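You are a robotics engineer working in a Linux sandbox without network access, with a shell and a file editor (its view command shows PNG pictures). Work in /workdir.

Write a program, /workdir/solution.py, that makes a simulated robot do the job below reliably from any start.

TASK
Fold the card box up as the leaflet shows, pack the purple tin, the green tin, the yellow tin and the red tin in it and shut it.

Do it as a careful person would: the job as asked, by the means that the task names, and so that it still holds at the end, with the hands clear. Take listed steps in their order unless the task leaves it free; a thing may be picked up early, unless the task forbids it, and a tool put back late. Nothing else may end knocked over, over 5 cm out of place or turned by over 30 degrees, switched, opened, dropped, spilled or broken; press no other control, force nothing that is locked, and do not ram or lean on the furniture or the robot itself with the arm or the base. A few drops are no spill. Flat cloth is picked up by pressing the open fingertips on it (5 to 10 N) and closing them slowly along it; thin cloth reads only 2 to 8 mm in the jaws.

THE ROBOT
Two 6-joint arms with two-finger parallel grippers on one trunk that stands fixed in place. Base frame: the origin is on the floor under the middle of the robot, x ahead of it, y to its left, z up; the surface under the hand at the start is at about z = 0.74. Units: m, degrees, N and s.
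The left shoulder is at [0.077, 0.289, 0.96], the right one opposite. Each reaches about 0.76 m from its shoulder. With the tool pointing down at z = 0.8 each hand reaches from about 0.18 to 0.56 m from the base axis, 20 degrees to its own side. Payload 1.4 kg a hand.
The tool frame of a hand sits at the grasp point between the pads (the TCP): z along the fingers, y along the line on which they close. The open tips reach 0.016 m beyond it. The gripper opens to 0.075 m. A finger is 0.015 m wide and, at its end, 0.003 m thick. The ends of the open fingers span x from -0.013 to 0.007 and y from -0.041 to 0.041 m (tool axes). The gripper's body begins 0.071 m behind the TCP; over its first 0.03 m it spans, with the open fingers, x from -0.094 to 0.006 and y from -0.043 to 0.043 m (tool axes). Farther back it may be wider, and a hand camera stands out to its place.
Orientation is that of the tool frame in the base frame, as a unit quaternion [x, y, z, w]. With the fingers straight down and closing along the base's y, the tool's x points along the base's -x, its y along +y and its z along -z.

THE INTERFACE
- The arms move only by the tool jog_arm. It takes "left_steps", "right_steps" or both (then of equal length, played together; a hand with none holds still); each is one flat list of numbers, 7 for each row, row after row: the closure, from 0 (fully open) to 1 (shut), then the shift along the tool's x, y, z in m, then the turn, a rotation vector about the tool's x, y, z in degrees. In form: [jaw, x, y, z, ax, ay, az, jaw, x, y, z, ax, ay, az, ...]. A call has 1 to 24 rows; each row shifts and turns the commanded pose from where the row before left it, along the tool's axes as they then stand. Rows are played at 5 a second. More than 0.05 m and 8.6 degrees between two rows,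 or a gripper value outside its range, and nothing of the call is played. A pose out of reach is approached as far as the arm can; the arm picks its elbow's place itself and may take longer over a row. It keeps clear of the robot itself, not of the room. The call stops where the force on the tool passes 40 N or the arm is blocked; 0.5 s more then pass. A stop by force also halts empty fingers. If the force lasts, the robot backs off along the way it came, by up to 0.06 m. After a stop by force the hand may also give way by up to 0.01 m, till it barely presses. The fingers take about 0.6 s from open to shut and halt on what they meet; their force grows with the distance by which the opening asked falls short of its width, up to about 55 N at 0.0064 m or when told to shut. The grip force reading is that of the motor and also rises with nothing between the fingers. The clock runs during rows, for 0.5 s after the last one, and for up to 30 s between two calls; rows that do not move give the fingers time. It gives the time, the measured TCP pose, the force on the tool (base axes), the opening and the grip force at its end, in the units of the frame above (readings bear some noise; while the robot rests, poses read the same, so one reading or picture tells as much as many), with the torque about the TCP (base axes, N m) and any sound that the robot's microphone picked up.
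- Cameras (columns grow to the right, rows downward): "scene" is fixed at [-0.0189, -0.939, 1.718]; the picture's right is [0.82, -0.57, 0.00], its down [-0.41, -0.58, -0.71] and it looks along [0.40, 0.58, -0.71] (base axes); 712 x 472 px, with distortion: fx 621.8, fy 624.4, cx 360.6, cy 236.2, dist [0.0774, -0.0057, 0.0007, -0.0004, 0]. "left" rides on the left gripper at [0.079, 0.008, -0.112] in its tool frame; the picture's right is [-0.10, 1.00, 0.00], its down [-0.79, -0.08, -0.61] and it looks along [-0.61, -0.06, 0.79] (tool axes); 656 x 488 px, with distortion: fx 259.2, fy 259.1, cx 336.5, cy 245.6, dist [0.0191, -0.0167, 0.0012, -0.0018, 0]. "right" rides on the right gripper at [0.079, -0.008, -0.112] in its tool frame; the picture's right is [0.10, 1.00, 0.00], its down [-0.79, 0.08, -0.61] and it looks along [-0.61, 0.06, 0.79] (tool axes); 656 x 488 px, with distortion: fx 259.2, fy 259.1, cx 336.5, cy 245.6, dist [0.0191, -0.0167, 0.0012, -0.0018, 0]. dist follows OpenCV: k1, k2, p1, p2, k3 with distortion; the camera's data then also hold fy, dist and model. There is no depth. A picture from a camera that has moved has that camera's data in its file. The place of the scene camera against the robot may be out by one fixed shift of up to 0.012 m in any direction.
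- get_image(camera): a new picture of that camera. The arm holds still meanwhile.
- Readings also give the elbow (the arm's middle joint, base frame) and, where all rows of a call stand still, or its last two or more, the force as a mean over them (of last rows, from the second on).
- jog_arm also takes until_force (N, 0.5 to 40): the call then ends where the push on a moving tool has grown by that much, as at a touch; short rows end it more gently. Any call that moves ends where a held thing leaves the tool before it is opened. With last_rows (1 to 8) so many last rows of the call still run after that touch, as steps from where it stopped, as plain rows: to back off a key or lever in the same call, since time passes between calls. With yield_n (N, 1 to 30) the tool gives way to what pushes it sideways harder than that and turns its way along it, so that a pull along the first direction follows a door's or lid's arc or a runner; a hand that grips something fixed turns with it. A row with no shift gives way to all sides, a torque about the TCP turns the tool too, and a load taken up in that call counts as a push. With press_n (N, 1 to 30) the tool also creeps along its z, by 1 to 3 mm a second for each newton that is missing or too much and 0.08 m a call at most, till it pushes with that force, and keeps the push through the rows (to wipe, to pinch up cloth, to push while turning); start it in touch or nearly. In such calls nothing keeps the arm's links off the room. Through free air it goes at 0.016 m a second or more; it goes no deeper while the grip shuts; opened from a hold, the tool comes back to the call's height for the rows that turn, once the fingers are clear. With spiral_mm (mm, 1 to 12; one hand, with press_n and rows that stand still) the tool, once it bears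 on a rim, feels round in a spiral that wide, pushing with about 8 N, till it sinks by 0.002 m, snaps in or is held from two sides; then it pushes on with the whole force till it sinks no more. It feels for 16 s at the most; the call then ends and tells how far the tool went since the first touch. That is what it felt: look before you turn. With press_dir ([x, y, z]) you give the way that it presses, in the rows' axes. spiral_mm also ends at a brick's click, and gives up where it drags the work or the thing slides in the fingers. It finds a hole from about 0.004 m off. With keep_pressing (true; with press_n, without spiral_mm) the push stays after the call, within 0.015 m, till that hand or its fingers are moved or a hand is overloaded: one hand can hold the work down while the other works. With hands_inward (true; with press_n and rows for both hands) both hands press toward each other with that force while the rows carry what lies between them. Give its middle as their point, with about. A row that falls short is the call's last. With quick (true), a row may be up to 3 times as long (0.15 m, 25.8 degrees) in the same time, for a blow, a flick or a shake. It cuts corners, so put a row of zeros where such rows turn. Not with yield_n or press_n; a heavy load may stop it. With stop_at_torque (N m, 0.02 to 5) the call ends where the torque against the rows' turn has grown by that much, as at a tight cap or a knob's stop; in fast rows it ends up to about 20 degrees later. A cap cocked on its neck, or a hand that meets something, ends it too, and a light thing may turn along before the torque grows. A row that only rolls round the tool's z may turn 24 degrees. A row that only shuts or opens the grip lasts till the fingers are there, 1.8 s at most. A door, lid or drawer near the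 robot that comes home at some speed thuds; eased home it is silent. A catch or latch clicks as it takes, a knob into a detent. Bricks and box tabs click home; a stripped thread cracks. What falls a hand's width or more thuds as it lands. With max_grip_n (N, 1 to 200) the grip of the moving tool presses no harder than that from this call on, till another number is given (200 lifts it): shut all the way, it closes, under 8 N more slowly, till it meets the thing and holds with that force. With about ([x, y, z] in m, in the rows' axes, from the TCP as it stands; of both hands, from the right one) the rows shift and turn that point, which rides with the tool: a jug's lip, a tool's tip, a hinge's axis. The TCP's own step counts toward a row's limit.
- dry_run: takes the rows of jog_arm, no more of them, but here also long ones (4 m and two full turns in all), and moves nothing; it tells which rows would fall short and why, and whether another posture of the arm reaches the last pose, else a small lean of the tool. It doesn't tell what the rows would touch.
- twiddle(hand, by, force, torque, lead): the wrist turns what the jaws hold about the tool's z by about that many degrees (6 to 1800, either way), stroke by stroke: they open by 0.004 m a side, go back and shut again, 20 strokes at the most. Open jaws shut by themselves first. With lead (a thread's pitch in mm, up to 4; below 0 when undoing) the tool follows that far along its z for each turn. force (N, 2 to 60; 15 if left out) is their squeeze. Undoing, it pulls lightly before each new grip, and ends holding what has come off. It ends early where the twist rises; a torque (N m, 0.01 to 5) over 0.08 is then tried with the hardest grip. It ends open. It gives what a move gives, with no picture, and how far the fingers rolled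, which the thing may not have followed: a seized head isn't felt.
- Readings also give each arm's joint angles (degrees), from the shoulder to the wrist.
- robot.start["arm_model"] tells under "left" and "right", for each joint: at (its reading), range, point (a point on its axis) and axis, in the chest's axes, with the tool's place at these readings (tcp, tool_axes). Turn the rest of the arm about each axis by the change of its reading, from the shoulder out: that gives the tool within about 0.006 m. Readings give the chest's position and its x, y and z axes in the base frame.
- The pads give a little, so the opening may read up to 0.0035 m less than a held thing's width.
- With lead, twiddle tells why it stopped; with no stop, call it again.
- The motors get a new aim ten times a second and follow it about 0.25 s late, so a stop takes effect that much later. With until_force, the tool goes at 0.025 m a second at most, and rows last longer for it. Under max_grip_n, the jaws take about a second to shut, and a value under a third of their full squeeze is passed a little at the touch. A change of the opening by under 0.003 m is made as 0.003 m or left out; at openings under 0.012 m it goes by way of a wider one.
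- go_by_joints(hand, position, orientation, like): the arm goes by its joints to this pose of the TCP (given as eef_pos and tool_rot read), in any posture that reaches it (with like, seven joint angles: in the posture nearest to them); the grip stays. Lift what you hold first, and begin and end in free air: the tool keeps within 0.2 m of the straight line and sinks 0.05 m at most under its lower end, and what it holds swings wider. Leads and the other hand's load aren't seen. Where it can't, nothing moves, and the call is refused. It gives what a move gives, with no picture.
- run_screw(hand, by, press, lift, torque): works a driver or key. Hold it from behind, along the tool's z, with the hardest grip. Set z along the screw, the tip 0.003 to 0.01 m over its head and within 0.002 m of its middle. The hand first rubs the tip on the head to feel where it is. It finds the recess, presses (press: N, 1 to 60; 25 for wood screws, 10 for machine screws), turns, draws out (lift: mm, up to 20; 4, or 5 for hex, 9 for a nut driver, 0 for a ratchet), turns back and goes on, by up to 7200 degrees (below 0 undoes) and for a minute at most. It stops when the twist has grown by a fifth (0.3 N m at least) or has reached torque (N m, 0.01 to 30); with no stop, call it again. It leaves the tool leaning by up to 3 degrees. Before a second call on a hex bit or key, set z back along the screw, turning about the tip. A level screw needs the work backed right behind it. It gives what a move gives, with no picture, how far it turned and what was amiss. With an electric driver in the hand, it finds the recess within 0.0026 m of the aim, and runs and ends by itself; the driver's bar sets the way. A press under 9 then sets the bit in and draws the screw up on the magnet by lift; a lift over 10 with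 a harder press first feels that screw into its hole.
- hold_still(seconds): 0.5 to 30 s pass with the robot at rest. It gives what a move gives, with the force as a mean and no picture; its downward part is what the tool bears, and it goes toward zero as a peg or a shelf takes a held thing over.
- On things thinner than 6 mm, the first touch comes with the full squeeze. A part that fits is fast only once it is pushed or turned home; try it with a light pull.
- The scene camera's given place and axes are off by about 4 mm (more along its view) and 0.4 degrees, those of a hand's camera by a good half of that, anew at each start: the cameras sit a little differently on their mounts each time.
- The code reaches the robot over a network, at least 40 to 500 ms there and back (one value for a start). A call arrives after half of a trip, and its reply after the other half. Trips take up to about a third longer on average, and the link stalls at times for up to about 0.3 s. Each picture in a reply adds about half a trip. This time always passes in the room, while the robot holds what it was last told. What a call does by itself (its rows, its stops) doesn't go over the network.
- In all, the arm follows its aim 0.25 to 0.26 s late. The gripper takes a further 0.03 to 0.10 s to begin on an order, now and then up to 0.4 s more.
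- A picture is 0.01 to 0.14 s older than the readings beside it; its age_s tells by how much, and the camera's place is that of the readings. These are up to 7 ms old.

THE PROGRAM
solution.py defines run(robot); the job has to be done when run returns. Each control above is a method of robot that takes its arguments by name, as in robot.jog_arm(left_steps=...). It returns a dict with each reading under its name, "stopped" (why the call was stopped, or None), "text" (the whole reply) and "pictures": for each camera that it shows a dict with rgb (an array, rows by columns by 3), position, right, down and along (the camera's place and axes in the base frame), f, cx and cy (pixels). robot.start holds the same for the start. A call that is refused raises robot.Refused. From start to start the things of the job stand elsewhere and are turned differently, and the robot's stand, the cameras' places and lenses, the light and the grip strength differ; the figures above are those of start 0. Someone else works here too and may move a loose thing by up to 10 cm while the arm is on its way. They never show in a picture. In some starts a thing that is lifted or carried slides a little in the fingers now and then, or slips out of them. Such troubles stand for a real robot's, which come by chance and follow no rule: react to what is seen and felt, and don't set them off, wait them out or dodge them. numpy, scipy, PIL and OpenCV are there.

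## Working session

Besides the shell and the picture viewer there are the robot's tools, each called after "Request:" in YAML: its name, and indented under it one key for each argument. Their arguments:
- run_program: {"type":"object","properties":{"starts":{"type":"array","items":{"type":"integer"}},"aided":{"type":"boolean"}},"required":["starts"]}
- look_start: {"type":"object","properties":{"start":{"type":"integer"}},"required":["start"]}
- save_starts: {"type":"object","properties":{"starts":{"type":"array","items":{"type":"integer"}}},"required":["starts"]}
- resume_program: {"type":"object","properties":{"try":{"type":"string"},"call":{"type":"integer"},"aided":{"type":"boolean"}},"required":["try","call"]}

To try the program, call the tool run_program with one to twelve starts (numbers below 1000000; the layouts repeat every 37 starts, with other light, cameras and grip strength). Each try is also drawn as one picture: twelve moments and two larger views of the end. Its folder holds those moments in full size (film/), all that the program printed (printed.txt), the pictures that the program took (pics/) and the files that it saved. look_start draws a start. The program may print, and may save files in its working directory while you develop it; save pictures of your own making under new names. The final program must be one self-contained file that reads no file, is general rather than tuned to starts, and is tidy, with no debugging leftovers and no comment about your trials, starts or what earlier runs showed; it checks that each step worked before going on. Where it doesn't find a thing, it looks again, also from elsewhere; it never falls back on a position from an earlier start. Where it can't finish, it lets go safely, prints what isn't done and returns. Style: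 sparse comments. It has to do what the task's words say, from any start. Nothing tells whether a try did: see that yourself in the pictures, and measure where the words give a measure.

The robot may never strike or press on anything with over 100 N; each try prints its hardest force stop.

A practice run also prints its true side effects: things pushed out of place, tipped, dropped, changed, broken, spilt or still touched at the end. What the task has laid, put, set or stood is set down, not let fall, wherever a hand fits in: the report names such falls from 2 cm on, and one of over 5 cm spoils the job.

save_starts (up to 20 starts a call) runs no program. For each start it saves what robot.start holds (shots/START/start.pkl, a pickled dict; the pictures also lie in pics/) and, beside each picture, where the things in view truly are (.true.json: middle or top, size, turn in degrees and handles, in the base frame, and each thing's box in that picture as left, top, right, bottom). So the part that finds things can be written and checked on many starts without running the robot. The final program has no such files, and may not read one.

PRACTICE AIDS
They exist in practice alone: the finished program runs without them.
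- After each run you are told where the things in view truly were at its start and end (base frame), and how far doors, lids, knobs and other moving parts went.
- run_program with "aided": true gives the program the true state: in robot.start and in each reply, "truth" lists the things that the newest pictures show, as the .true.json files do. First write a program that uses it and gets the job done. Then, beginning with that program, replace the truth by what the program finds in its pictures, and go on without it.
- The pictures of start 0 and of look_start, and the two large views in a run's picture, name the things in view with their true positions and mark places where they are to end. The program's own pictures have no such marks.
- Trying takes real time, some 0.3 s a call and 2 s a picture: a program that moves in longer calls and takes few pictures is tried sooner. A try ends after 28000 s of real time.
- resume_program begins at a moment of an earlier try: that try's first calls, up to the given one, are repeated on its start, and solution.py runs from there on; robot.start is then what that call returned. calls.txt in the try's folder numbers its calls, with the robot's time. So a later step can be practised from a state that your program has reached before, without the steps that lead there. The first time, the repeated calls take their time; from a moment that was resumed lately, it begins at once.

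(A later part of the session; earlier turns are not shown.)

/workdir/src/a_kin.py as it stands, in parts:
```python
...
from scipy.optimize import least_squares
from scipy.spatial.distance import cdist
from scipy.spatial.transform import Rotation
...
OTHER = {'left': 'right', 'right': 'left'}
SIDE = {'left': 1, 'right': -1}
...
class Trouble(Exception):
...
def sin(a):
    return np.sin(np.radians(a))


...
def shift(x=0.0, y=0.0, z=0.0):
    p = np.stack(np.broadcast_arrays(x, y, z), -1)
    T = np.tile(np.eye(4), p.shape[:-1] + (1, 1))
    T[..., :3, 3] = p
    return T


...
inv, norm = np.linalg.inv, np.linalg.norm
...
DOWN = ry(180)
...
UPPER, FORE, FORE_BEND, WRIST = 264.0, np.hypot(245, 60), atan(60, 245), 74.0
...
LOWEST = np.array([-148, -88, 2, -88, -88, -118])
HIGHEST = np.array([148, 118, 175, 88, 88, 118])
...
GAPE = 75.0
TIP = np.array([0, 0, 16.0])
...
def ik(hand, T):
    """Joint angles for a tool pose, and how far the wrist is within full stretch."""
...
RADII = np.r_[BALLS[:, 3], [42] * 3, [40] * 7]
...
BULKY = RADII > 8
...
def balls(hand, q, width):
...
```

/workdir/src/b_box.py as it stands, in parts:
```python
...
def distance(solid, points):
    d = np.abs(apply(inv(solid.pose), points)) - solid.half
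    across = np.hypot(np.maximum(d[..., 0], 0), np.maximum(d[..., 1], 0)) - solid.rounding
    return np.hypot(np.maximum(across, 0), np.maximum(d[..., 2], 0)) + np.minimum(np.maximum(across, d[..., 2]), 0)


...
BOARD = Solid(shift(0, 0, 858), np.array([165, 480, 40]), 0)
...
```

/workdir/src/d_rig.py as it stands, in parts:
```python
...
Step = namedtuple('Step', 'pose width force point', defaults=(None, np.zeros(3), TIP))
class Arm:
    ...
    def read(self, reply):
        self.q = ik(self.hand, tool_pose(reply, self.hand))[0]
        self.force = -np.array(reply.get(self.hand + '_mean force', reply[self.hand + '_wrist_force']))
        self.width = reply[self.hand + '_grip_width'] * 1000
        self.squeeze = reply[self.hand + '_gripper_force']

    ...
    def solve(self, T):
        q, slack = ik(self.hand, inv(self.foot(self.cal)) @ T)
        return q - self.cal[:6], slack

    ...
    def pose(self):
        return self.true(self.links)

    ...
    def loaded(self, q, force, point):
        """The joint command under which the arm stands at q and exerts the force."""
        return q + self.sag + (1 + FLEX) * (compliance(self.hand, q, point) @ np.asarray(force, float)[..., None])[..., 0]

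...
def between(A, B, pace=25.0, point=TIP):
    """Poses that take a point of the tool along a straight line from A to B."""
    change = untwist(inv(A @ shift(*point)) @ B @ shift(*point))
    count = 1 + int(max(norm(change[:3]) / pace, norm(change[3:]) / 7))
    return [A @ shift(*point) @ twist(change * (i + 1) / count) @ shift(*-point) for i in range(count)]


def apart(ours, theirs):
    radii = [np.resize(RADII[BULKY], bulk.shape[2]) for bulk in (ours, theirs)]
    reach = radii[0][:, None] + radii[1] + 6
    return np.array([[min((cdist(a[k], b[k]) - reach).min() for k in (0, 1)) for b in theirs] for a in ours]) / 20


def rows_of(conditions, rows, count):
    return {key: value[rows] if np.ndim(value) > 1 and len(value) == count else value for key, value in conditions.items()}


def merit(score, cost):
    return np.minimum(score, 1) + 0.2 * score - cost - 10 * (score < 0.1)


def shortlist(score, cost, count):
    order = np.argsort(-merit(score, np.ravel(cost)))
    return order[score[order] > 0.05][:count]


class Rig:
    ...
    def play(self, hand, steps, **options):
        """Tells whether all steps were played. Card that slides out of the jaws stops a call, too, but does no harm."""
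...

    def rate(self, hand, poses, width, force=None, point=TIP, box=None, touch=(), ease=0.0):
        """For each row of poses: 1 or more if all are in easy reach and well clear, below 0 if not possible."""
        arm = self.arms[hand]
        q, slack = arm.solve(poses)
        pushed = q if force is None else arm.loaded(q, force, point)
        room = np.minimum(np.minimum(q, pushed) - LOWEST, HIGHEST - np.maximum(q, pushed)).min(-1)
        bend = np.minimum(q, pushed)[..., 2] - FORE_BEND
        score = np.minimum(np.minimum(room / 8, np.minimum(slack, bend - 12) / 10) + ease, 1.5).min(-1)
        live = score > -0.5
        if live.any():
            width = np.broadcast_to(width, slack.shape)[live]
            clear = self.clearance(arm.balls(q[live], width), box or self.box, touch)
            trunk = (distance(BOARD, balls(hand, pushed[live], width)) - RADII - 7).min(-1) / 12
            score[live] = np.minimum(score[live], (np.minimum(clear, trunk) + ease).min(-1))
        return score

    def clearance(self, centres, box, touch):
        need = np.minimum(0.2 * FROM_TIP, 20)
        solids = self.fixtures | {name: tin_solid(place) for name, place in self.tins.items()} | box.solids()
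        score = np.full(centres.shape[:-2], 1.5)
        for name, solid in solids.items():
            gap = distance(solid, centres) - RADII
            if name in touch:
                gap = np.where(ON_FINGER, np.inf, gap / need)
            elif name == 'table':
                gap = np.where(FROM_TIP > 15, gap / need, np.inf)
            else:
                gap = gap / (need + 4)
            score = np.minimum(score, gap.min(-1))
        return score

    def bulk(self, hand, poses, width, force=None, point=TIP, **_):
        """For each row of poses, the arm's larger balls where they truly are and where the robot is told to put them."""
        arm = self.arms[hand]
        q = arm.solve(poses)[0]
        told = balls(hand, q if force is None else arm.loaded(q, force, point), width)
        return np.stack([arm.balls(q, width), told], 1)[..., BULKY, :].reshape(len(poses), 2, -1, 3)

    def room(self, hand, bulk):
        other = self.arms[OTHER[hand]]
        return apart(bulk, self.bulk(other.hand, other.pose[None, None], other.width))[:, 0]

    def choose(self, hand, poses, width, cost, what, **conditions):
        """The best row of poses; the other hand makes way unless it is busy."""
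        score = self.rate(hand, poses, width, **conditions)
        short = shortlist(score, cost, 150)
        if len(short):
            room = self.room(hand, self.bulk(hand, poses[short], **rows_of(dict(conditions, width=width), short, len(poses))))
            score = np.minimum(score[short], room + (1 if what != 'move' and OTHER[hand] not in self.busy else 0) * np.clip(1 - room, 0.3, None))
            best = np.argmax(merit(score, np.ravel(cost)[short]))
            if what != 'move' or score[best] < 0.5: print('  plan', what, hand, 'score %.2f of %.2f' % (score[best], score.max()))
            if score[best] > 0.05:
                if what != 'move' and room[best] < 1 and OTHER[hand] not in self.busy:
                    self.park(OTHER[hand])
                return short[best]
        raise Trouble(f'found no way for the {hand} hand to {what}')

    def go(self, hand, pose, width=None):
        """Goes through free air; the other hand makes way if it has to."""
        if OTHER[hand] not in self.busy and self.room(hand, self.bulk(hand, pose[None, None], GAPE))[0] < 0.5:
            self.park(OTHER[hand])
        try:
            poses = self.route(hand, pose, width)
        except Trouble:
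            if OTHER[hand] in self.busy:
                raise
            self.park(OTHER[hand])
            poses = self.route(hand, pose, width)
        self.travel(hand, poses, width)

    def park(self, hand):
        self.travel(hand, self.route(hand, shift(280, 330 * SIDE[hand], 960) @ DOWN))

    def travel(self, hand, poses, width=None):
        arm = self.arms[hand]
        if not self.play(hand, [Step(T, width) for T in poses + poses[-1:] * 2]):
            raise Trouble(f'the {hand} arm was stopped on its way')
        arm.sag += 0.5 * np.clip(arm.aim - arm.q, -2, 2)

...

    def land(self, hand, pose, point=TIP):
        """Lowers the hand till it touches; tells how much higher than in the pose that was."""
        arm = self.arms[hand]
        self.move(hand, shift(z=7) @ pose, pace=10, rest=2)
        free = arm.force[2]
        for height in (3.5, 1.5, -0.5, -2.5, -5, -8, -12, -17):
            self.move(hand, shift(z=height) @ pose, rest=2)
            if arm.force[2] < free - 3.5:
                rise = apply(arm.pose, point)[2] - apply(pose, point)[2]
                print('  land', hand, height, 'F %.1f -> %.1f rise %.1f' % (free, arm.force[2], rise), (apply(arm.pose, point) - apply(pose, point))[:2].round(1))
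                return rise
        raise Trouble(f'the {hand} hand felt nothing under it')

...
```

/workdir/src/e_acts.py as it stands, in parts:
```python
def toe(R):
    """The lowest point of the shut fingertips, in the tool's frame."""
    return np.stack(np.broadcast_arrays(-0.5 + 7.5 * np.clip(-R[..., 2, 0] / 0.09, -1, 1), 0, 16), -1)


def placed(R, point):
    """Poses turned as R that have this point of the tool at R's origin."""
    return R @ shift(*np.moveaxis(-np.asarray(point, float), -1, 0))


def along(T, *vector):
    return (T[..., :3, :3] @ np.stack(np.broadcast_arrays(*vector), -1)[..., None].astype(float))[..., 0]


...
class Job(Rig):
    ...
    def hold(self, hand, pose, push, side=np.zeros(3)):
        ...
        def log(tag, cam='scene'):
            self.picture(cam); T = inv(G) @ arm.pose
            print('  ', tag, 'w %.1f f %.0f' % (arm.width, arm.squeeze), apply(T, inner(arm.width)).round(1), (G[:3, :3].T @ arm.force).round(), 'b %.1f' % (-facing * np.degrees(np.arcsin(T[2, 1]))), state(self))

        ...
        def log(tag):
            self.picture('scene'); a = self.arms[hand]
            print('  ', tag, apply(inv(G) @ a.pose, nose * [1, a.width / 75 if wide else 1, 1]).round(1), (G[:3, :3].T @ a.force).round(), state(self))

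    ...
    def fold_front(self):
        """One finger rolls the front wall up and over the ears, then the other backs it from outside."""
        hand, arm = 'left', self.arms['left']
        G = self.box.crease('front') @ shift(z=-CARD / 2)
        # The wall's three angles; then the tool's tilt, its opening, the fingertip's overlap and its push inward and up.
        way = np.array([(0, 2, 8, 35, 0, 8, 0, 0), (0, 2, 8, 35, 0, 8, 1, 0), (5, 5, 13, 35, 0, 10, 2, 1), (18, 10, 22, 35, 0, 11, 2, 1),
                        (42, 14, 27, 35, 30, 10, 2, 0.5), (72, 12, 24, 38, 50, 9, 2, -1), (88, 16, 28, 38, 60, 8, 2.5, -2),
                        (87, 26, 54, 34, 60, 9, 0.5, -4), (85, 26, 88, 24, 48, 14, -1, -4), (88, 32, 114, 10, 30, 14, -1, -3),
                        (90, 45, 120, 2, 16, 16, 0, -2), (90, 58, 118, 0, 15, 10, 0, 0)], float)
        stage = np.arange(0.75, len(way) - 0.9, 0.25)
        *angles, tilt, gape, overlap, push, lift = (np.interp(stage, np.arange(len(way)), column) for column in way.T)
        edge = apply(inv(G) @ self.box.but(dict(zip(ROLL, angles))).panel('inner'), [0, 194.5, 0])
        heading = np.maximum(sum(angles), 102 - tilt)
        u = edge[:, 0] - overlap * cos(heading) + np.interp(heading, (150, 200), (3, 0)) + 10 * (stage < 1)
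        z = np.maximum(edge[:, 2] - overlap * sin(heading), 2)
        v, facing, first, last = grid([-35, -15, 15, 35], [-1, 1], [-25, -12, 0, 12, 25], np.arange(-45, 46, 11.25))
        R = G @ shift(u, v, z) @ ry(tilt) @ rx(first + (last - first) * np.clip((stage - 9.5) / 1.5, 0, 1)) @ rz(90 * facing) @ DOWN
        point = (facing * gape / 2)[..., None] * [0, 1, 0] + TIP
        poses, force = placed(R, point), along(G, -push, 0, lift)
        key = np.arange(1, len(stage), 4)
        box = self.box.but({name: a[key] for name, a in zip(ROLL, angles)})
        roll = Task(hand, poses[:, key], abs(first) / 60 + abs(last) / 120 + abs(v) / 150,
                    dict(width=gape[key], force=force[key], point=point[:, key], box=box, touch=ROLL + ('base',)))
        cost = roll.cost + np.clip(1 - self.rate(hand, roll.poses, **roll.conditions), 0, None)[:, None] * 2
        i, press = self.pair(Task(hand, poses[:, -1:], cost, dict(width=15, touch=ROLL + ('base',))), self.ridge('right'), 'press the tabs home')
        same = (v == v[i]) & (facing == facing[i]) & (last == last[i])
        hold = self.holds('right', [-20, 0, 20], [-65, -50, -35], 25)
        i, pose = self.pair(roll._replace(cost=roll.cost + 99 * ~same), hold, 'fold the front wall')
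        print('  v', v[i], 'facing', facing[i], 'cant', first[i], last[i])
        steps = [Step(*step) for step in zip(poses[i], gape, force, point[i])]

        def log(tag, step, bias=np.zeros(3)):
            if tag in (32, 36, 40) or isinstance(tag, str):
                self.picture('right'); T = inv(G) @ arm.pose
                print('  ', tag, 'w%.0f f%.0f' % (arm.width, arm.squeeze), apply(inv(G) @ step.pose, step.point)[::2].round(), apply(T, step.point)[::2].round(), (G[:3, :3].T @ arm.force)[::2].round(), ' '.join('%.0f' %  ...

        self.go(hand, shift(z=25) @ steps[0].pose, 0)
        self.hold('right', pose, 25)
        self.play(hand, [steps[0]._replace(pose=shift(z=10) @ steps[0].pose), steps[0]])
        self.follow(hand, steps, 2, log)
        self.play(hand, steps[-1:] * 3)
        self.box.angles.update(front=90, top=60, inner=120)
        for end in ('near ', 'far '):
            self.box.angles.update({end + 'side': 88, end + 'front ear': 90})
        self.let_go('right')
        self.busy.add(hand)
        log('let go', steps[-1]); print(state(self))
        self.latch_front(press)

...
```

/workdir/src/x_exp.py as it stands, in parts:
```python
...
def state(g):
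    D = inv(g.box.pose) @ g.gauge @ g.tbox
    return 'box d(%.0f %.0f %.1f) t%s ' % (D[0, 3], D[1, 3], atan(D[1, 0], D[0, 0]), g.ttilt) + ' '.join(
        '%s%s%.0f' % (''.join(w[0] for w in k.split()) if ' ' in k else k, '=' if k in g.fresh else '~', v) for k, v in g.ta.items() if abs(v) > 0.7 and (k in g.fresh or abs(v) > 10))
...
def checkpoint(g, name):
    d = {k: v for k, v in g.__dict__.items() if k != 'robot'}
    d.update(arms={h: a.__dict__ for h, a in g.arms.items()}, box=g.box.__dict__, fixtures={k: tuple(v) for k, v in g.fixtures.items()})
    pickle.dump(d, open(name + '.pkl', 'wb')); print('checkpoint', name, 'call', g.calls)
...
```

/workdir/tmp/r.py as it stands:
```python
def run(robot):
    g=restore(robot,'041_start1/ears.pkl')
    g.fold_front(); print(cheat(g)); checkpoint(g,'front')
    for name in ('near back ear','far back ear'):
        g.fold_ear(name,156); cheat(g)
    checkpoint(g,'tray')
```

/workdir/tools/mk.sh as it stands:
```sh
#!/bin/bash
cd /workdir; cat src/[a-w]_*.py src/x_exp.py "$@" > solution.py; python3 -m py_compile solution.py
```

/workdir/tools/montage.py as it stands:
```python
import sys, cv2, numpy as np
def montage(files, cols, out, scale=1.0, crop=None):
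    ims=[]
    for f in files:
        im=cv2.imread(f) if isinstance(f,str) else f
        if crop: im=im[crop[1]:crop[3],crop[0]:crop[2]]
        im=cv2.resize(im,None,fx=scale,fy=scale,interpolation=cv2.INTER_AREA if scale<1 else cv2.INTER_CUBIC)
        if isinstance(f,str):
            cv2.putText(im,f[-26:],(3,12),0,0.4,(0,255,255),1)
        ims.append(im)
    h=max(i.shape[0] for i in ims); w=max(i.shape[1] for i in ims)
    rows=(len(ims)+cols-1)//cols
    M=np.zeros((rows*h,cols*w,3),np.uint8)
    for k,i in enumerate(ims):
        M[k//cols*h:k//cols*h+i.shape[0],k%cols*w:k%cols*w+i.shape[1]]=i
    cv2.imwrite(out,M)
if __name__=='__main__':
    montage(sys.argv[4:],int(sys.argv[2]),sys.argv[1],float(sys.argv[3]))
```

```bash
cd /workdir; python3 - <<'EOF'
s=open('src/d_rig.py').read()
a=s.index("    def rate(self"); b=s.index("    def clearance(")
s=s[:a]+'''    def rate(self, hand, poses, width, force=None, point=TIP, box=None, touch=()):
        """For each row of poses: 1 or more if all are in easy reach and well clear, below 0 if not possible."""
        arm = self.arms[hand]
        q, slack = arm.solve(poses)
        pushed = q if force is None else arm.loaded(q, force, point)
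        score = np.minimum(np.minimum(reach(q), reach(pushed)), np.minimum(slack / 10, 1.5)).min(-1)
        live = score > 0
        if live.any():
            width = np.broadcast_to(width, slack.shape)[live]
            clear = self.clearance(arm.balls(q[live], width), box or self.box, touch)
            score[live] = np.minimum(score[live], np.minimum(clear, off_trunk(hand, pushed[live], width)).min(-1))
        return score

'''+s[b:]
s=s.replace('''def apart(ours, theirs):''','''def reach(q):
    return np.minimum(np.minimum(q - LOWEST, HIGHEST - q).min(-1) / 8, (q[..., 2] - FORE_BEND - 12) / 10)


def off_trunk(hand, q, width):
    return (distance(BOARD, balls(hand, q, width)) - RADII - 7).min(-1) / 12


def apart(ours, theirs):''')
a=s.index("    def room(self"); b=s.index("    def land(self")
s=s[:a]+'''    def room(self, hand, bulk):
        other = self.arms[OTHER[hand]]
        told = balls(other.hand, ik(other.hand, other.command)[0], other.width)
        return apart(bulk, np.array([[other.balls(other.links, other.width), told]])[..., BULKY, :])[:, 0]

    def choose(self, hand, poses, width, cost, what, **conditions):
        """The best row of poses; the other hand makes way unless it is busy."""
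        score = self.rate(hand, poses, width, **conditions)
        short = shortlist(score, cost, 150)
        if len(short):
            room = self.room(hand, self.bulk(hand, poses[short], **rows_of(dict(conditions, width=width), short, len(poses))))
            score = np.minimum(score[short], room if OTHER[hand] in self.busy else np.maximum(room, 1))
            best = np.argmax(merit(score, np.ravel(cost)[short]))
            print('  plan', what, hand, 'score %.2f of %.2f' % (score[best], score.max()))
            if score[best] > 0.05:
                if room[best] < 1 and OTHER[hand] not in self.busy:
                    self.park(OTHER[hand])
                return short[best]
        raise Trouble(f'found no way for the {hand} hand to {what}')

    def go(self, hand, pose, width=None):
        """Goes through free air; the other hand makes way if it has to."""
        other, way = OTHER[hand], self.route(hand, pose, width)
        if other not in self.busy and (way is None or self.room(hand, self.bulk(hand, pose[None, None], GAPE))[0] < 0.5):
            self.park(other)
            way = self.route(hand, pose, width)
        self.travel(hand, way, width)

    def park(self, hand):
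        self.travel(hand, self.route(hand, shift(280, 330 * SIDE[hand], 960) @ DOWN))

    def travel(self, hand, way, width=None):
        arm = self.arms[hand]
        if way is None:
            raise Trouble(f'found no way for the {hand} hand to move')
        if not self.play(hand, [Step(T, width) for T in way + way[-1:] * 2]):
            raise Trouble(f'the {hand} arm was stopped on its way')
        arm.sag += 0.5 * np.clip(arm.aim - arm.q, -2, 2)

    def route(self, hand, pose, width=None):
        """The shortest clear way through raised, withdrawn and random poses, or None."""
        arm = self.arms[hand]
        width = max(arm.gape if width is None else width, arm.width)
        ends = np.array([arm.goal, pose])
        q = arm.solve(ends)[0]
        along_way, turned, x, y, z = np.random.default_rng(0).random((5, 70, 1))
        spots = arm.true(q[0] + (q[1] - q[0]) * np.clip(2 * turned[:, 0, None] - 0.5, 0, 1))
        spots[:, :3, 3] = ends[0, :3, 3] + (ends[1] - ends[0])[:3, 3] * along_way + np.c_[200 * x - 110, (260 * y - 40) * SIDE[hand], 170 * z]
        near = [shift(z=d) @ ends for d in (30, 70, 130)] + [ends @ shift(z=-d) for d in (30, 70)]
        nodes = np.vstack([q, arm.solve(np.concatenate(near + [spots]))[0]])

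        def margins(q):
            true = arm.balls(q, width)
            room = self.room(hand, np.stack([true, balls(hand, q, width)], 1)[..., BULKY, :])
            return np.min([reach(q), self.clearance(true, self.box, ()), off_trunk(hand, q, width), room - 0.2], 0)

        def span(a, b):
            return norm((a - b) * [7, 7, 6, 3, 3, 2], axis=-1)

        scores = margins(nodes)
        wanted = np.minimum(scores[:2], 0.8) - 0.1
        nodes = nodes[(scores > 0.5) | (np.arange(len(nodes)) < 2) | ((np.arange(len(nodes)) < 12) & (scores > wanted.min()))]
        cost, worst = span(nodes[:, None], nodes) + 40, {}
        for _ in range(80):
            before = dijkstra(cost, indices=1, return_predecessors=True)[1]
            path = [0]
            while path[-1] != 1:
                path.append(before[path[-1]])
            legs = [tuple(sorted(leg)) for leg in zip(path, path[1:])]
            if all(leg in worst for leg in legs):
                break
            for a, b in set(legs) - set(worst):
                q = np.linspace(nodes[a], nodes[b], 3 + int(span(nodes[a], nodes[b]) / 18))
                need = np.minimum(0.8, (wanted + span(q[:, None], nodes[:2]) / 150).min(1))
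                lack = np.maximum(need - margins(q), 0)
                worst[a, b] = lack.max()
                cost[a, b] = cost[b, a] = cost[a, b] + 3000 * lack.max() ** 2 + 100 * lack.sum()
        lack = max(worst.get(leg, 9) for leg in legs)
        if lack > 0.2: print('  route', hand, 'lack %.2f' % lack, wanted.round(2))
        if lack > 0.6:
            return None
        way = []
        for a, b in zip(nodes[path], nodes[path[1:]]):
            way += list(arm.true(np.linspace(a, b, 1 + len(between(arm.true(a), arm.true(b), 35)))[1:]))
        return way

'''+s[b:]
open('src/d_rig.py','w').write(s)
s=open('src/a_kin.py').read()
s=s.replace("from scipy.spatial.distance","from scipy.sparse.csgraph import dijkstra\nfrom scipy.spatial.distance")
open('src/a_kin.py','w').write(s)
s=open('src/e_acts.py').read()
s=s.replace("        log('let go', steps[-1]); print(state(self))\n","        log('let go', steps[-1]); print(state(self)); self.press = press; checkpoint(self, 'rolled')\n")
open('src/e_acts.py','w').write(s)
EOF
sh tools/mk.sh tmp/r.py; time python3 tools/mock.py 1 2>&1| grep 'pair\|plan\|Trou\|rows\|route\|Error'
```

```text
  pair press the tabs home left work 1.35 hold 1.03 gap 0.98 cost 1.38
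  pair fold the front wall left work 1.24 hold 1.09 gap 0.98 cost 0.38
  pair fold the near back ear right work 1.14 hold 1.17 gap 1.07 cost 1.01
  pair fold the far back ear right work 1.50 hold 1.05 gap 1.02 cost 0.15
rows 392
real	0m5.495s
user	0m5.382s
sys	0m0.160s
```

Request:
resume_program:
  try: "041_start1"
  call: 166
  aided: true

```text
start 1: the program crashed; ended at 364 s after 48 calls; force stops 0; side effects: tin box right front ear is still touched; tin box left front ear is still touched; picture: runs/049_start1/film.png
truly, at the start (base frame, m): card box middle [0.372, -0.068, 0.741], turned 170.0 degrees; purple tin middle [0.247, 0.244, 0.75], turned 68.0 degrees; card box inside top [0.372, -0.07, 0.743], turned 170.0 degrees; green tin middle [0.344, 0.269, 0.75], turned -8.0 degrees; yellow tin middle [0.422, 0.243, 0.75], turned -84.0 degrees; red tin middle [0.509, 0.229, 0.75], turned -97.0 degrees; card box right side middle [0.262, -0.049, 0.741], turned to 0.0 degrees (shut 90.0, open 0.0); card box right front ear middle [0.281, 0.061, 0.741], turned to -0.0 degrees (shut 90.0, open 0.0); card box front wall middle [0.392, 0.042, 0.741], turned to -0.0 degrees (shut 90.0, open 0.0); card box wall top middle [0.396, 0.071, 0.741], turned to -0.0 degrees (shut 90.0, open 0.0); card box right back ear middle [0.243, -0.16, 0.741], turned to 0.0 degrees (shut 90.0, open 0.0); card box inner wall middle [0.401, 0.099, 0.741], turned to -0.0 degrees (shut 90.0, open 0.0); card box back wall middle [0.353, -0.179, 0.741], turned to -0.0 degrees (shut 90.0, open 0.0); card box left side middle [0.483, -0.087, 0.741], turned to 0.0 degrees (shut 90.0, open 0.0); card box left front ear middle [0.502, 0.023, 0.741], turned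 to -0.0 degrees (shut 90.0, open 0.0); card box right lid wing middle [0.234, -0.27, 0.741], turned to 0.0 degrees (shut 90.0, open 0.0)
truly, at the end (base frame, m): card box middle [0.36, -0.066, 0.742], turned 166.0 degrees; purple tin middle [0.247, 0.244, 0.75], turned 68.0 degrees; card box inside top [0.36, -0.068, 0.743], turned 166.0 degrees; green tin middle [0.344, 0.269, 0.75], turned -8.0 degrees; yellow tin middle [0.422, 0.243, 0.75], turned -84.0 degrees; red tin middle [0.509, 0.229, 0.75], turned -97.0 degrees; card box left front ear middle [0.444, 0.006, 0.772], turned to 75.7 degrees (shut 90.0, open 0.0); card box front wall middle [0.388, 0.043, 0.742], turned to 0.1 degrees (shut 90.0, open 0.0); card box right front ear middle [0.323, 0.036, 0.77], turned to 75.2 degrees (shut 90.0, open 0.0); card box wall top middle [0.395, 0.071, 0.742], turned to 0.6 degrees (shut 90.0, open 0.0); card box left side middle [0.449, -0.088, 0.767], turned to 78.5 degrees (shut 90.0, open 0.0); card box inner wall middle [0.401, 0.098, 0.746], turned to 8.7 degrees (shut 90.0, open 0.0); card box right side middle [0.274, -0.045, 0.767], turned to 84.3 degrees (shut 90.0, open 0.0); card box left back ear middle [0.423, -0.197, 0.766], turned to -1.2 degrees (shut 90.0, open 0.0); box leaflet middle [0.627, -0.041, 0.873], turned -93.0 degrees; card box back wall middle [0.333, -0.175, 0.742], turned to -0.0 degrees (shut 90.0, open 0.0)
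truly, parts that move: card box right side turns from 90 (shut) to 0 (open) degrees: 0 at the start, 0 to 85.8 on the way, 84.3 at the end; card box right front ear turns from 90 (shut) to 0 (open) degrees: -0 at the start, -0 to 81.3 on the way, 75.2 at the end; card box front wall turns from 90 (shut) to 0 (open) degrees: -0 at the start, -0 to 0.1 on the way, 0.1 at the end; card box wall top turns from 90 (shut) to 0 (open) degrees: -0 at the start, -0 to 0.6 on the way, 0.6 at the end; card box right back ear turns from 90 (shut) to 0 (open) degrees: 0 at the start, -6 to 0 on the way, -6 at the end; card box inner wall turns from 90 (shut) to 0 (open) degrees: -0 at the start, -0 to 8.7 on the way, 8.7 at the end; card box back wall turns from 90 (shut) to 0 (open) degrees: -0 at the start, -0 to -0 on the way, -0 at the end; card box left side turns from 90 (shut) to 0 (open) degrees: 0 at the start, 0 to 78.5 on the way, 78.5 at the end
  pair press the tabs home left work 1.35 hold 1.03 gap 0.98 cost 1.38
  pair fold the front wall left work 1.24 hold 1.09 gap 0.98 cost 0.38
  v [15] facing [-1] cant [0] [-33.75]
  land right -2.5 F -0.9 -> -6.7 rise 1.1 [-0.6  0.8]
  hold right [-23. -65.   3.] tilt 0 [ -2.  -1. -23.]
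   32 w30 f0 [-24.  30.] [-24.  31.] [-1. -1.] 0 1 9 81 82 82 78
   36 w16 f0 [-15.  25.] [-16.  24.] [1. 1.] 0 1 9 79 82 81 78
   40 w16 f1 [-10.  16.] [-12.  22.] [1. 1.] 0 1 9 76 82 85 78
   let go w16 f0 [-10.  16.] [-11.  20.] [ 0. -1.] 0 1 9 76 82 86 78
box d(-1 -1 0.1) t0 ns=86 nfe=76 nbe=-6 inner=9 fs=78 ffe=82 fbe=-1
checkpoint rolled call 204
Traceback (most recent call last):
  File "solution.py", line 1058, in run
    g.fold_front(); print(cheat(g)); checkpoint(g,'front')
    ~~~~~~~~~~~~^^
  File "solution.py", line 933, in fold_front
    self.latch_front(press)
    ~~~~~~~~~~~~~~~~^^^^^^^
  File "solution.py", line 940, in latch_front
    self.land('right', pose)
    ~~~~~~~~~^^^^^^^^^^^^^^^
  File "solution.py", line 638, in land
    raise Trouble(f'the {hand} hand felt nothing under it')
<run_path>.Trouble: the right hand felt nothing under it
```

```bash
cd /workdir; python3 - <<'EOF'
s=open('src/e_acts.py').read()
s=s.replace("""(0, 2, 8, 35, 0, 8, 0, 0), (0, 2, 8, 35, 0, 8, 1, 0), (5, 5, 13, 35, 0, 10, 2, 1), (18, 10, 22, 35, 0, 11, 2, 1),
                        (42, 14, 27, 35, 30, 10, 2, 0.5)""","""(0, 2, 8, 35, 0, 12, 0, -1), (0, 2, 8, 35, 0, 12, 2, -1), (1, 6, 17, 35, 0, 24, 5, -1), (15, 12, 28, 35, 0, 22, 3, 0),
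                        (42, 14, 29, 35, 30, 13, 2, 0.5)""")
s=s.replace("""        z = np.maximum(edge[:, 2] - overlap * sin(heading), 2)
""","""        z = np.maximum(edge[:, 2] - overlap * sin(heading), 0.5)
""")
s=s.replace("10 * (stage < 1)","12 * (stage < 1)")
s=s.replace("""        point = (facing * gape / 2)[..., None] * [0, 1, 0] + TIP
        poses, force = placed(R, point), along(G, -push, 0, lift)""","""        point = (facing * gape / 2)[..., None] * [0, 1, 0] + TIP + (toe(R) - TIP) * (z < 15)[:, None]
        poses, force = placed(R, point), along(G, -push, 0, lift)""")
s=s.replace("""        steps = [Step(*step) for step in zip(poses[i], gape, force, point[i])]

        def log(tag, step, bias""","""
        def log(tag, step, bias""")
s=s.replace("""        self.go(hand, shift(z=25) @ steps[0].pose, 0)
        self.hold('right', pose, 25)
        self.play(hand, [steps[0]._replace(pose=shift(z=10) @ steps[0].pose), steps[0]])
""","""        self.go(hand, shift(z=25) @ poses[i, 0], 0)
        self.hold('right', pose, 25)
        rise = self.land(hand, poses[i, 0], point[i, 0])
        steps = [Step(*step) for step in zip(shift(z=rise) @ poses[i], gape, force, point[i])]
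""")
s=s.replace("if tag in (32, 36, 40)","if tag in (2, 4, 8, 12, 20, 28, 32, 36, 40)")
open('src/e_acts.py','w').write(s)
EOF
sh tools/mk.sh tmp/r.py; time python3 tools/mock.py 1 2>&1| grep 'pair\|plan\|Trou\|rows\|route\|Error'
```

```text
  pair press the tabs home left work 1.35 hold 1.03 gap 0.98 cost 1.38
  pair fold the front wall left work 1.24 hold 1.09 gap 0.98 cost 0.38
  pair fold the near back ear right work 1.14 hold 1.17 gap 1.07 cost 1.01
  pair fold the far back ear right work 1.50 hold 1.05 gap 1.02 cost 0.15
rows 393
real	0m6.424s
user	0m6.150s
sys	0m0.193s
```

Request:
resume_program:
  try: "041_start1"
  call: 166
  aided: true

```text
start 1: the program crashed; ended at 445 s after 108 calls; force stops 9, the hardest at 64 N; side effects: tin box inner is still touched; picture: runs/050_start1/film.png
truly, at the start (base frame, m): card box middle [0.372, -0.068, 0.741], turned 170.0 degrees; purple tin middle [0.247, 0.244, 0.75], turned 68.0 degrees; card box inside top [0.372, -0.07, 0.743], turned 170.0 degrees; green tin middle [0.344, 0.269, 0.75], turned -8.0 degrees; yellow tin middle [0.422, 0.243, 0.75], turned -84.0 degrees; red tin middle [0.509, 0.229, 0.75], turned -97.0 degrees; card box right side middle [0.262, -0.049, 0.741], turned to 0.0 degrees (shut 90.0, open 0.0); card box right front ear middle [0.281, 0.061, 0.741], turned to -0.0 degrees (shut 90.0, open 0.0); card box front wall middle [0.392, 0.042, 0.741], turned to -0.0 degrees (shut 90.0, open 0.0); card box wall top middle [0.396, 0.071, 0.741], turned to -0.0 degrees (shut 90.0, open 0.0); card box right back ear middle [0.243, -0.16, 0.741], turned to 0.0 degrees (shut 90.0, open 0.0); card box inner wall middle [0.401, 0.099, 0.741], turned to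 -0.0 degrees (shut 90.0, open 0.0); card box back wall middle [0.353, -0.179, 0.741], turned to -0.0 degrees (shut 90.0, open 0.0); card box left side middle [0.483, -0.087, 0.741], turned to 0.0 degrees (shut 90.0, open 0.0); card box left front ear middle [0.502, 0.023, 0.741], turned to -0.0 degrees (shut 90.0, open 0.0); card box right lid wing middle [0.234, -0.27, 0.741], turned to 0.0 degrees (shut 90.0, open 0.0)
truly, at the end (base frame, m): card box middle [0.404, -0.034, 0.741], turned 156.0 degrees; purple tin middle [0.247, 0.244, 0.75], turned 68.0 degrees; card box inside top [0.403, -0.036, 0.743], turned 156.0 degrees; green tin middle [0.344, 0.269, 0.75], turned -8.0 degrees; red tin middle [0.509, 0.229, 0.75], turned -97.0 degrees; card box inner wall middle [0.43, 0.024, 0.792], turned to 82.2 degrees (shut 90.0, open 0.0); card box wall top middle [0.441, 0.048, 0.796], turned to 29.0 degrees (shut 90.0, open 0.0); card box front wall middle [0.44, 0.047, 0.767], turned to 84.7 degrees (shut 90.0, open 0.0); card box right front ear middle [0.384, 0.067, 0.77], turned to 88.8 degrees (shut 90.0, open 0.0); card box right back ear middle [0.274, -0.099, 0.767], turned to -6.0 degrees (shut 90.0, open 0.0); card box left front ear middle [0.487, 0.002, 0.766], turned to 122.7 degrees (shut 90.0, open 0.0); card box right side middle [0.323, 0.002, 0.767], turned to 84.3 degrees (shut 90.0, open 0.0); card box right lid wing middle [0.22, -0.196, 0.742], turned to 0.1 degrees (shut 90.0, open 0.0); card box left side middle [0.482, -0.069, 0.767], turned to 92.4 degrees (shut 90.0, open 0.0); card box lid middle [0.314, -0.234, 0.742], turned to -0.0 degrees (shut 90.0, open 0.0); card box back wall middle [0.358, -0.137, 0.742], turned to 0.0 degrees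 (shut 90.0, open 0.0)
truly, parts that move: card box right side turns from 90 (shut) to 0 (open) degrees: 0 at the start, 0 to 88 on the way, 84.3 at the end; card box right front ear turns from 90 (shut) to 0 (open) degrees: -0 at the start, -0 to 95.3 on the way, 88.8 at the end; card box front wall turns from 90 (shut) to 0 (open) degrees: -0 at the start, -0 to 91.2 on the way, 84.7 at the end; card box wall top turns from 90 (shut) to 0 (open) degrees: -0 at the start, -0 to 61.6 on the way, 29 at the end; card box right back ear turns from 90 (shut) to 0 (open) degrees: 0 at the start, -6 to 0 on the way, -6 at the end; card box inner wall turns from 90 (shut) to 0 (open) degrees: -0 at the start, -0 to 122 on the way, 82.2 at the end; card box back wall turns from 90 (shut) to 0 (open) degrees: -0 at the start, -0 to 2.3 on the way, 0 at the end; card box left side turns from 90 (shut) to 0 (open) degrees: 0 at the start, 0 to 92.5 on the way, 92.4 at the end
p=61.6 inner=118.0 
box d(4 22 1.2) t9 ns=87 nfe=90 front=88 top=47 nbe=-6 inner=105 back=1 fs=87 ffe=89
checkpoint front call 263
  pair fold the near back ear right work 0.86 hold 0.91 gap 0.82 cost 0.35
  tilt [42] swing [12] cant [0]
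STOP left stopped in row 3 (left hand): the force on the tool passed its limit at 49 N (the readings are from after the stop); the commanded pose is now the measured one
STOP left stopped in row 3 (left hand): the force on the tool passed its limit at 60 N (the readings are from after the stop); the commanded pose is now the measured one
STOP left stopped in row 4 (left hand): the force on the tool passed its limit at 55 N (the readings are from after the stop); the commanded pose is now the measured one
STOP left stopped in row 3 (left hand): the force on the tool passed its limit at 52 N (the readings are from after the stop); the commanded pose is now the measured one
STOP left stopped in row 3 (left hand): the force on the tool passed its limit at 63 N (the readings are from after the stop); the commanded pose is now the measured one
STOP left stopped in row 3 (left hand): the force on the tool passed its limit at 61 N (the readings are from after the stop); the commanded pose is now the measured one
STOP left stopped in row 3 (left hand): the force on the tool passed its limit at 64 N (the readings are from after the stop); the commanded pose is now the measured one
STOP left stopped in row 3 (left hand): the force on the tool passed its limit at 56 N (the readings are from after the stop); the commanded pose is now the measured one
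STOP left stopped in row 3 (left hand): the force on the tool passed its limit at 60 N (the readings are from after the stop); the commanded pose is now the measured one
Traceback (most recent call last):
  File "solution.py", line 1060, in run
    g.fold_ear(name,156); cheat(g)
    ~~~~~~~~~~^^^^^^^^^^
  File "solution.py", line 858, in fold_ear
    self.hold(OTHER[hand], pose, 14)
    ~~~~~~~~~^^^^^^^^^^^^^^^^^^^^^^^
  File "solution.py", line 712, in hold
    self.land(hand, pose, point)
    ~~~~~~~~~^^^^^^^^^^^^^^^^^^^
  File "solution.py", line 638, in land
    raise Trouble(f'the {hand} hand felt nothing under it')
<run_path>.Trouble: the left hand felt nothing under it
```

```bash
cd /workdir; head -28 runs/050_start1/printed.txt | cut -c1-170; python3 tools/montage.py tmp/m.png 3 0.7 $(ls runs/050_start1/pics/*right.png | tail -11 | sed -n '1,3p;4p;7p;11p')
```

```text
  pair press the tabs home left work 1.35 hold 1.03 gap 0.98 cost 1.38
  pair fold the front wall left work 1.24 hold 1.09 gap 0.98 cost 0.38
  v [15] facing [-1] cant [0] [-33.75]
  land right -2.5 F -1.3 -> -9.0 rise 0.9 [-0.4  0.5]
  hold right [-24. -65.   3.] tilt 0 [ -3.  -2. -24.]
  land left -2.5 F -1.4 -> -5.9 rise 2.5 [-1.  -0.6]
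   2 w0 f46 [102.   3.] [101.   3.] [-4.  0.] -0 0 9 81 82 82 78
   4 w0 f46 [98.  3.] [101.   2.] [-9. -2.] -0 0 9 81 82 82 78
   8 w0 f46 [80. 40.] [87. 36.] [-8. -1.] 5 14 29 81 82 82 78
   12 w30 f0 [49. 81.] [46. 81.] [-2.  3.] 46 10 23 81 82 82 78
   20 w61 f0 [-24.  94.] [-26.  96.] [-2. -1.] 89 10 25 89 89 80 77
   28 w48 f3 [-33.  51.] [-38.  59.] [  1. -10.] 89 16 82 90 90 80 79
   32 w32 f14 [-24.  33.] [-34.  48.] [  0. -24.] 89 16 104 90 90 82 82
   36 w20 f29 [-15.  27.] [-19.  39.] [  4. -25.] 90 32 116 90 90 85 85
STOP left stopped in row 1 (left hand): the held thing left the tool; the commanded pose is now the measured one
   40 w16 f2 [-10.  19.] [14.  7.] [4. 2.] 90 51 122 90 90 88 88
   let go w14 f3 [-10.  19.] [ 3. 16.] [1. 2.] 90 52 121 90 90 88 88
box d(0 16 1.0) t2 ns=88 nfe=90 front=90 top=52 nbe=-6 inner=121 back=2 fs=88 ffe=90 fbe=-1
checkpoint rolled call 215
  land right -17 F -0.7 -> -5.2 rise 5.2 [-0.2 13.8]
   25 [  0.   0. -11.] w8.9 f32 [  7.8 -38.3  60.3] front=90.5 top=59.0 inner=120.4 
   30 [ -1.   1. -28.] w8.9 f32 [  8.6 -34.1  61.3] front=90.5 top=60.0 inner=119.5 
   34 [ -0.   1. -31.] w8.9 f32 [  7.4 -32.3  58.4] front=90.5 top=60.6 inner=118.9 
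   34 [  2.   2. -34.] w8.9 f32 [  7.9 -32.2  57.5] front=90.4 top=61.4 inner=118.2 
   36 [  2.  -0. -27.] w8.5 f31 [-16.4 -55.1  25.8] front=90.4 top=61.3 inner=118.2 
   36 [  3.  -1. -35.] w8.5 f31 [-19.6 -52.9  20.5] front=90.4 top=61.4 inner=118.2 
   37 [  3.  -1. -38.] w8.5 f31 [-19.8 -52.8  20.6] front=90.4 top=61.6 inner=118.1 
   37 [  3.  -1. -37.] w8.5 f31 [-20.2 -53.1  20.4] front=90.4 top=61.6 inner=118.0 
```

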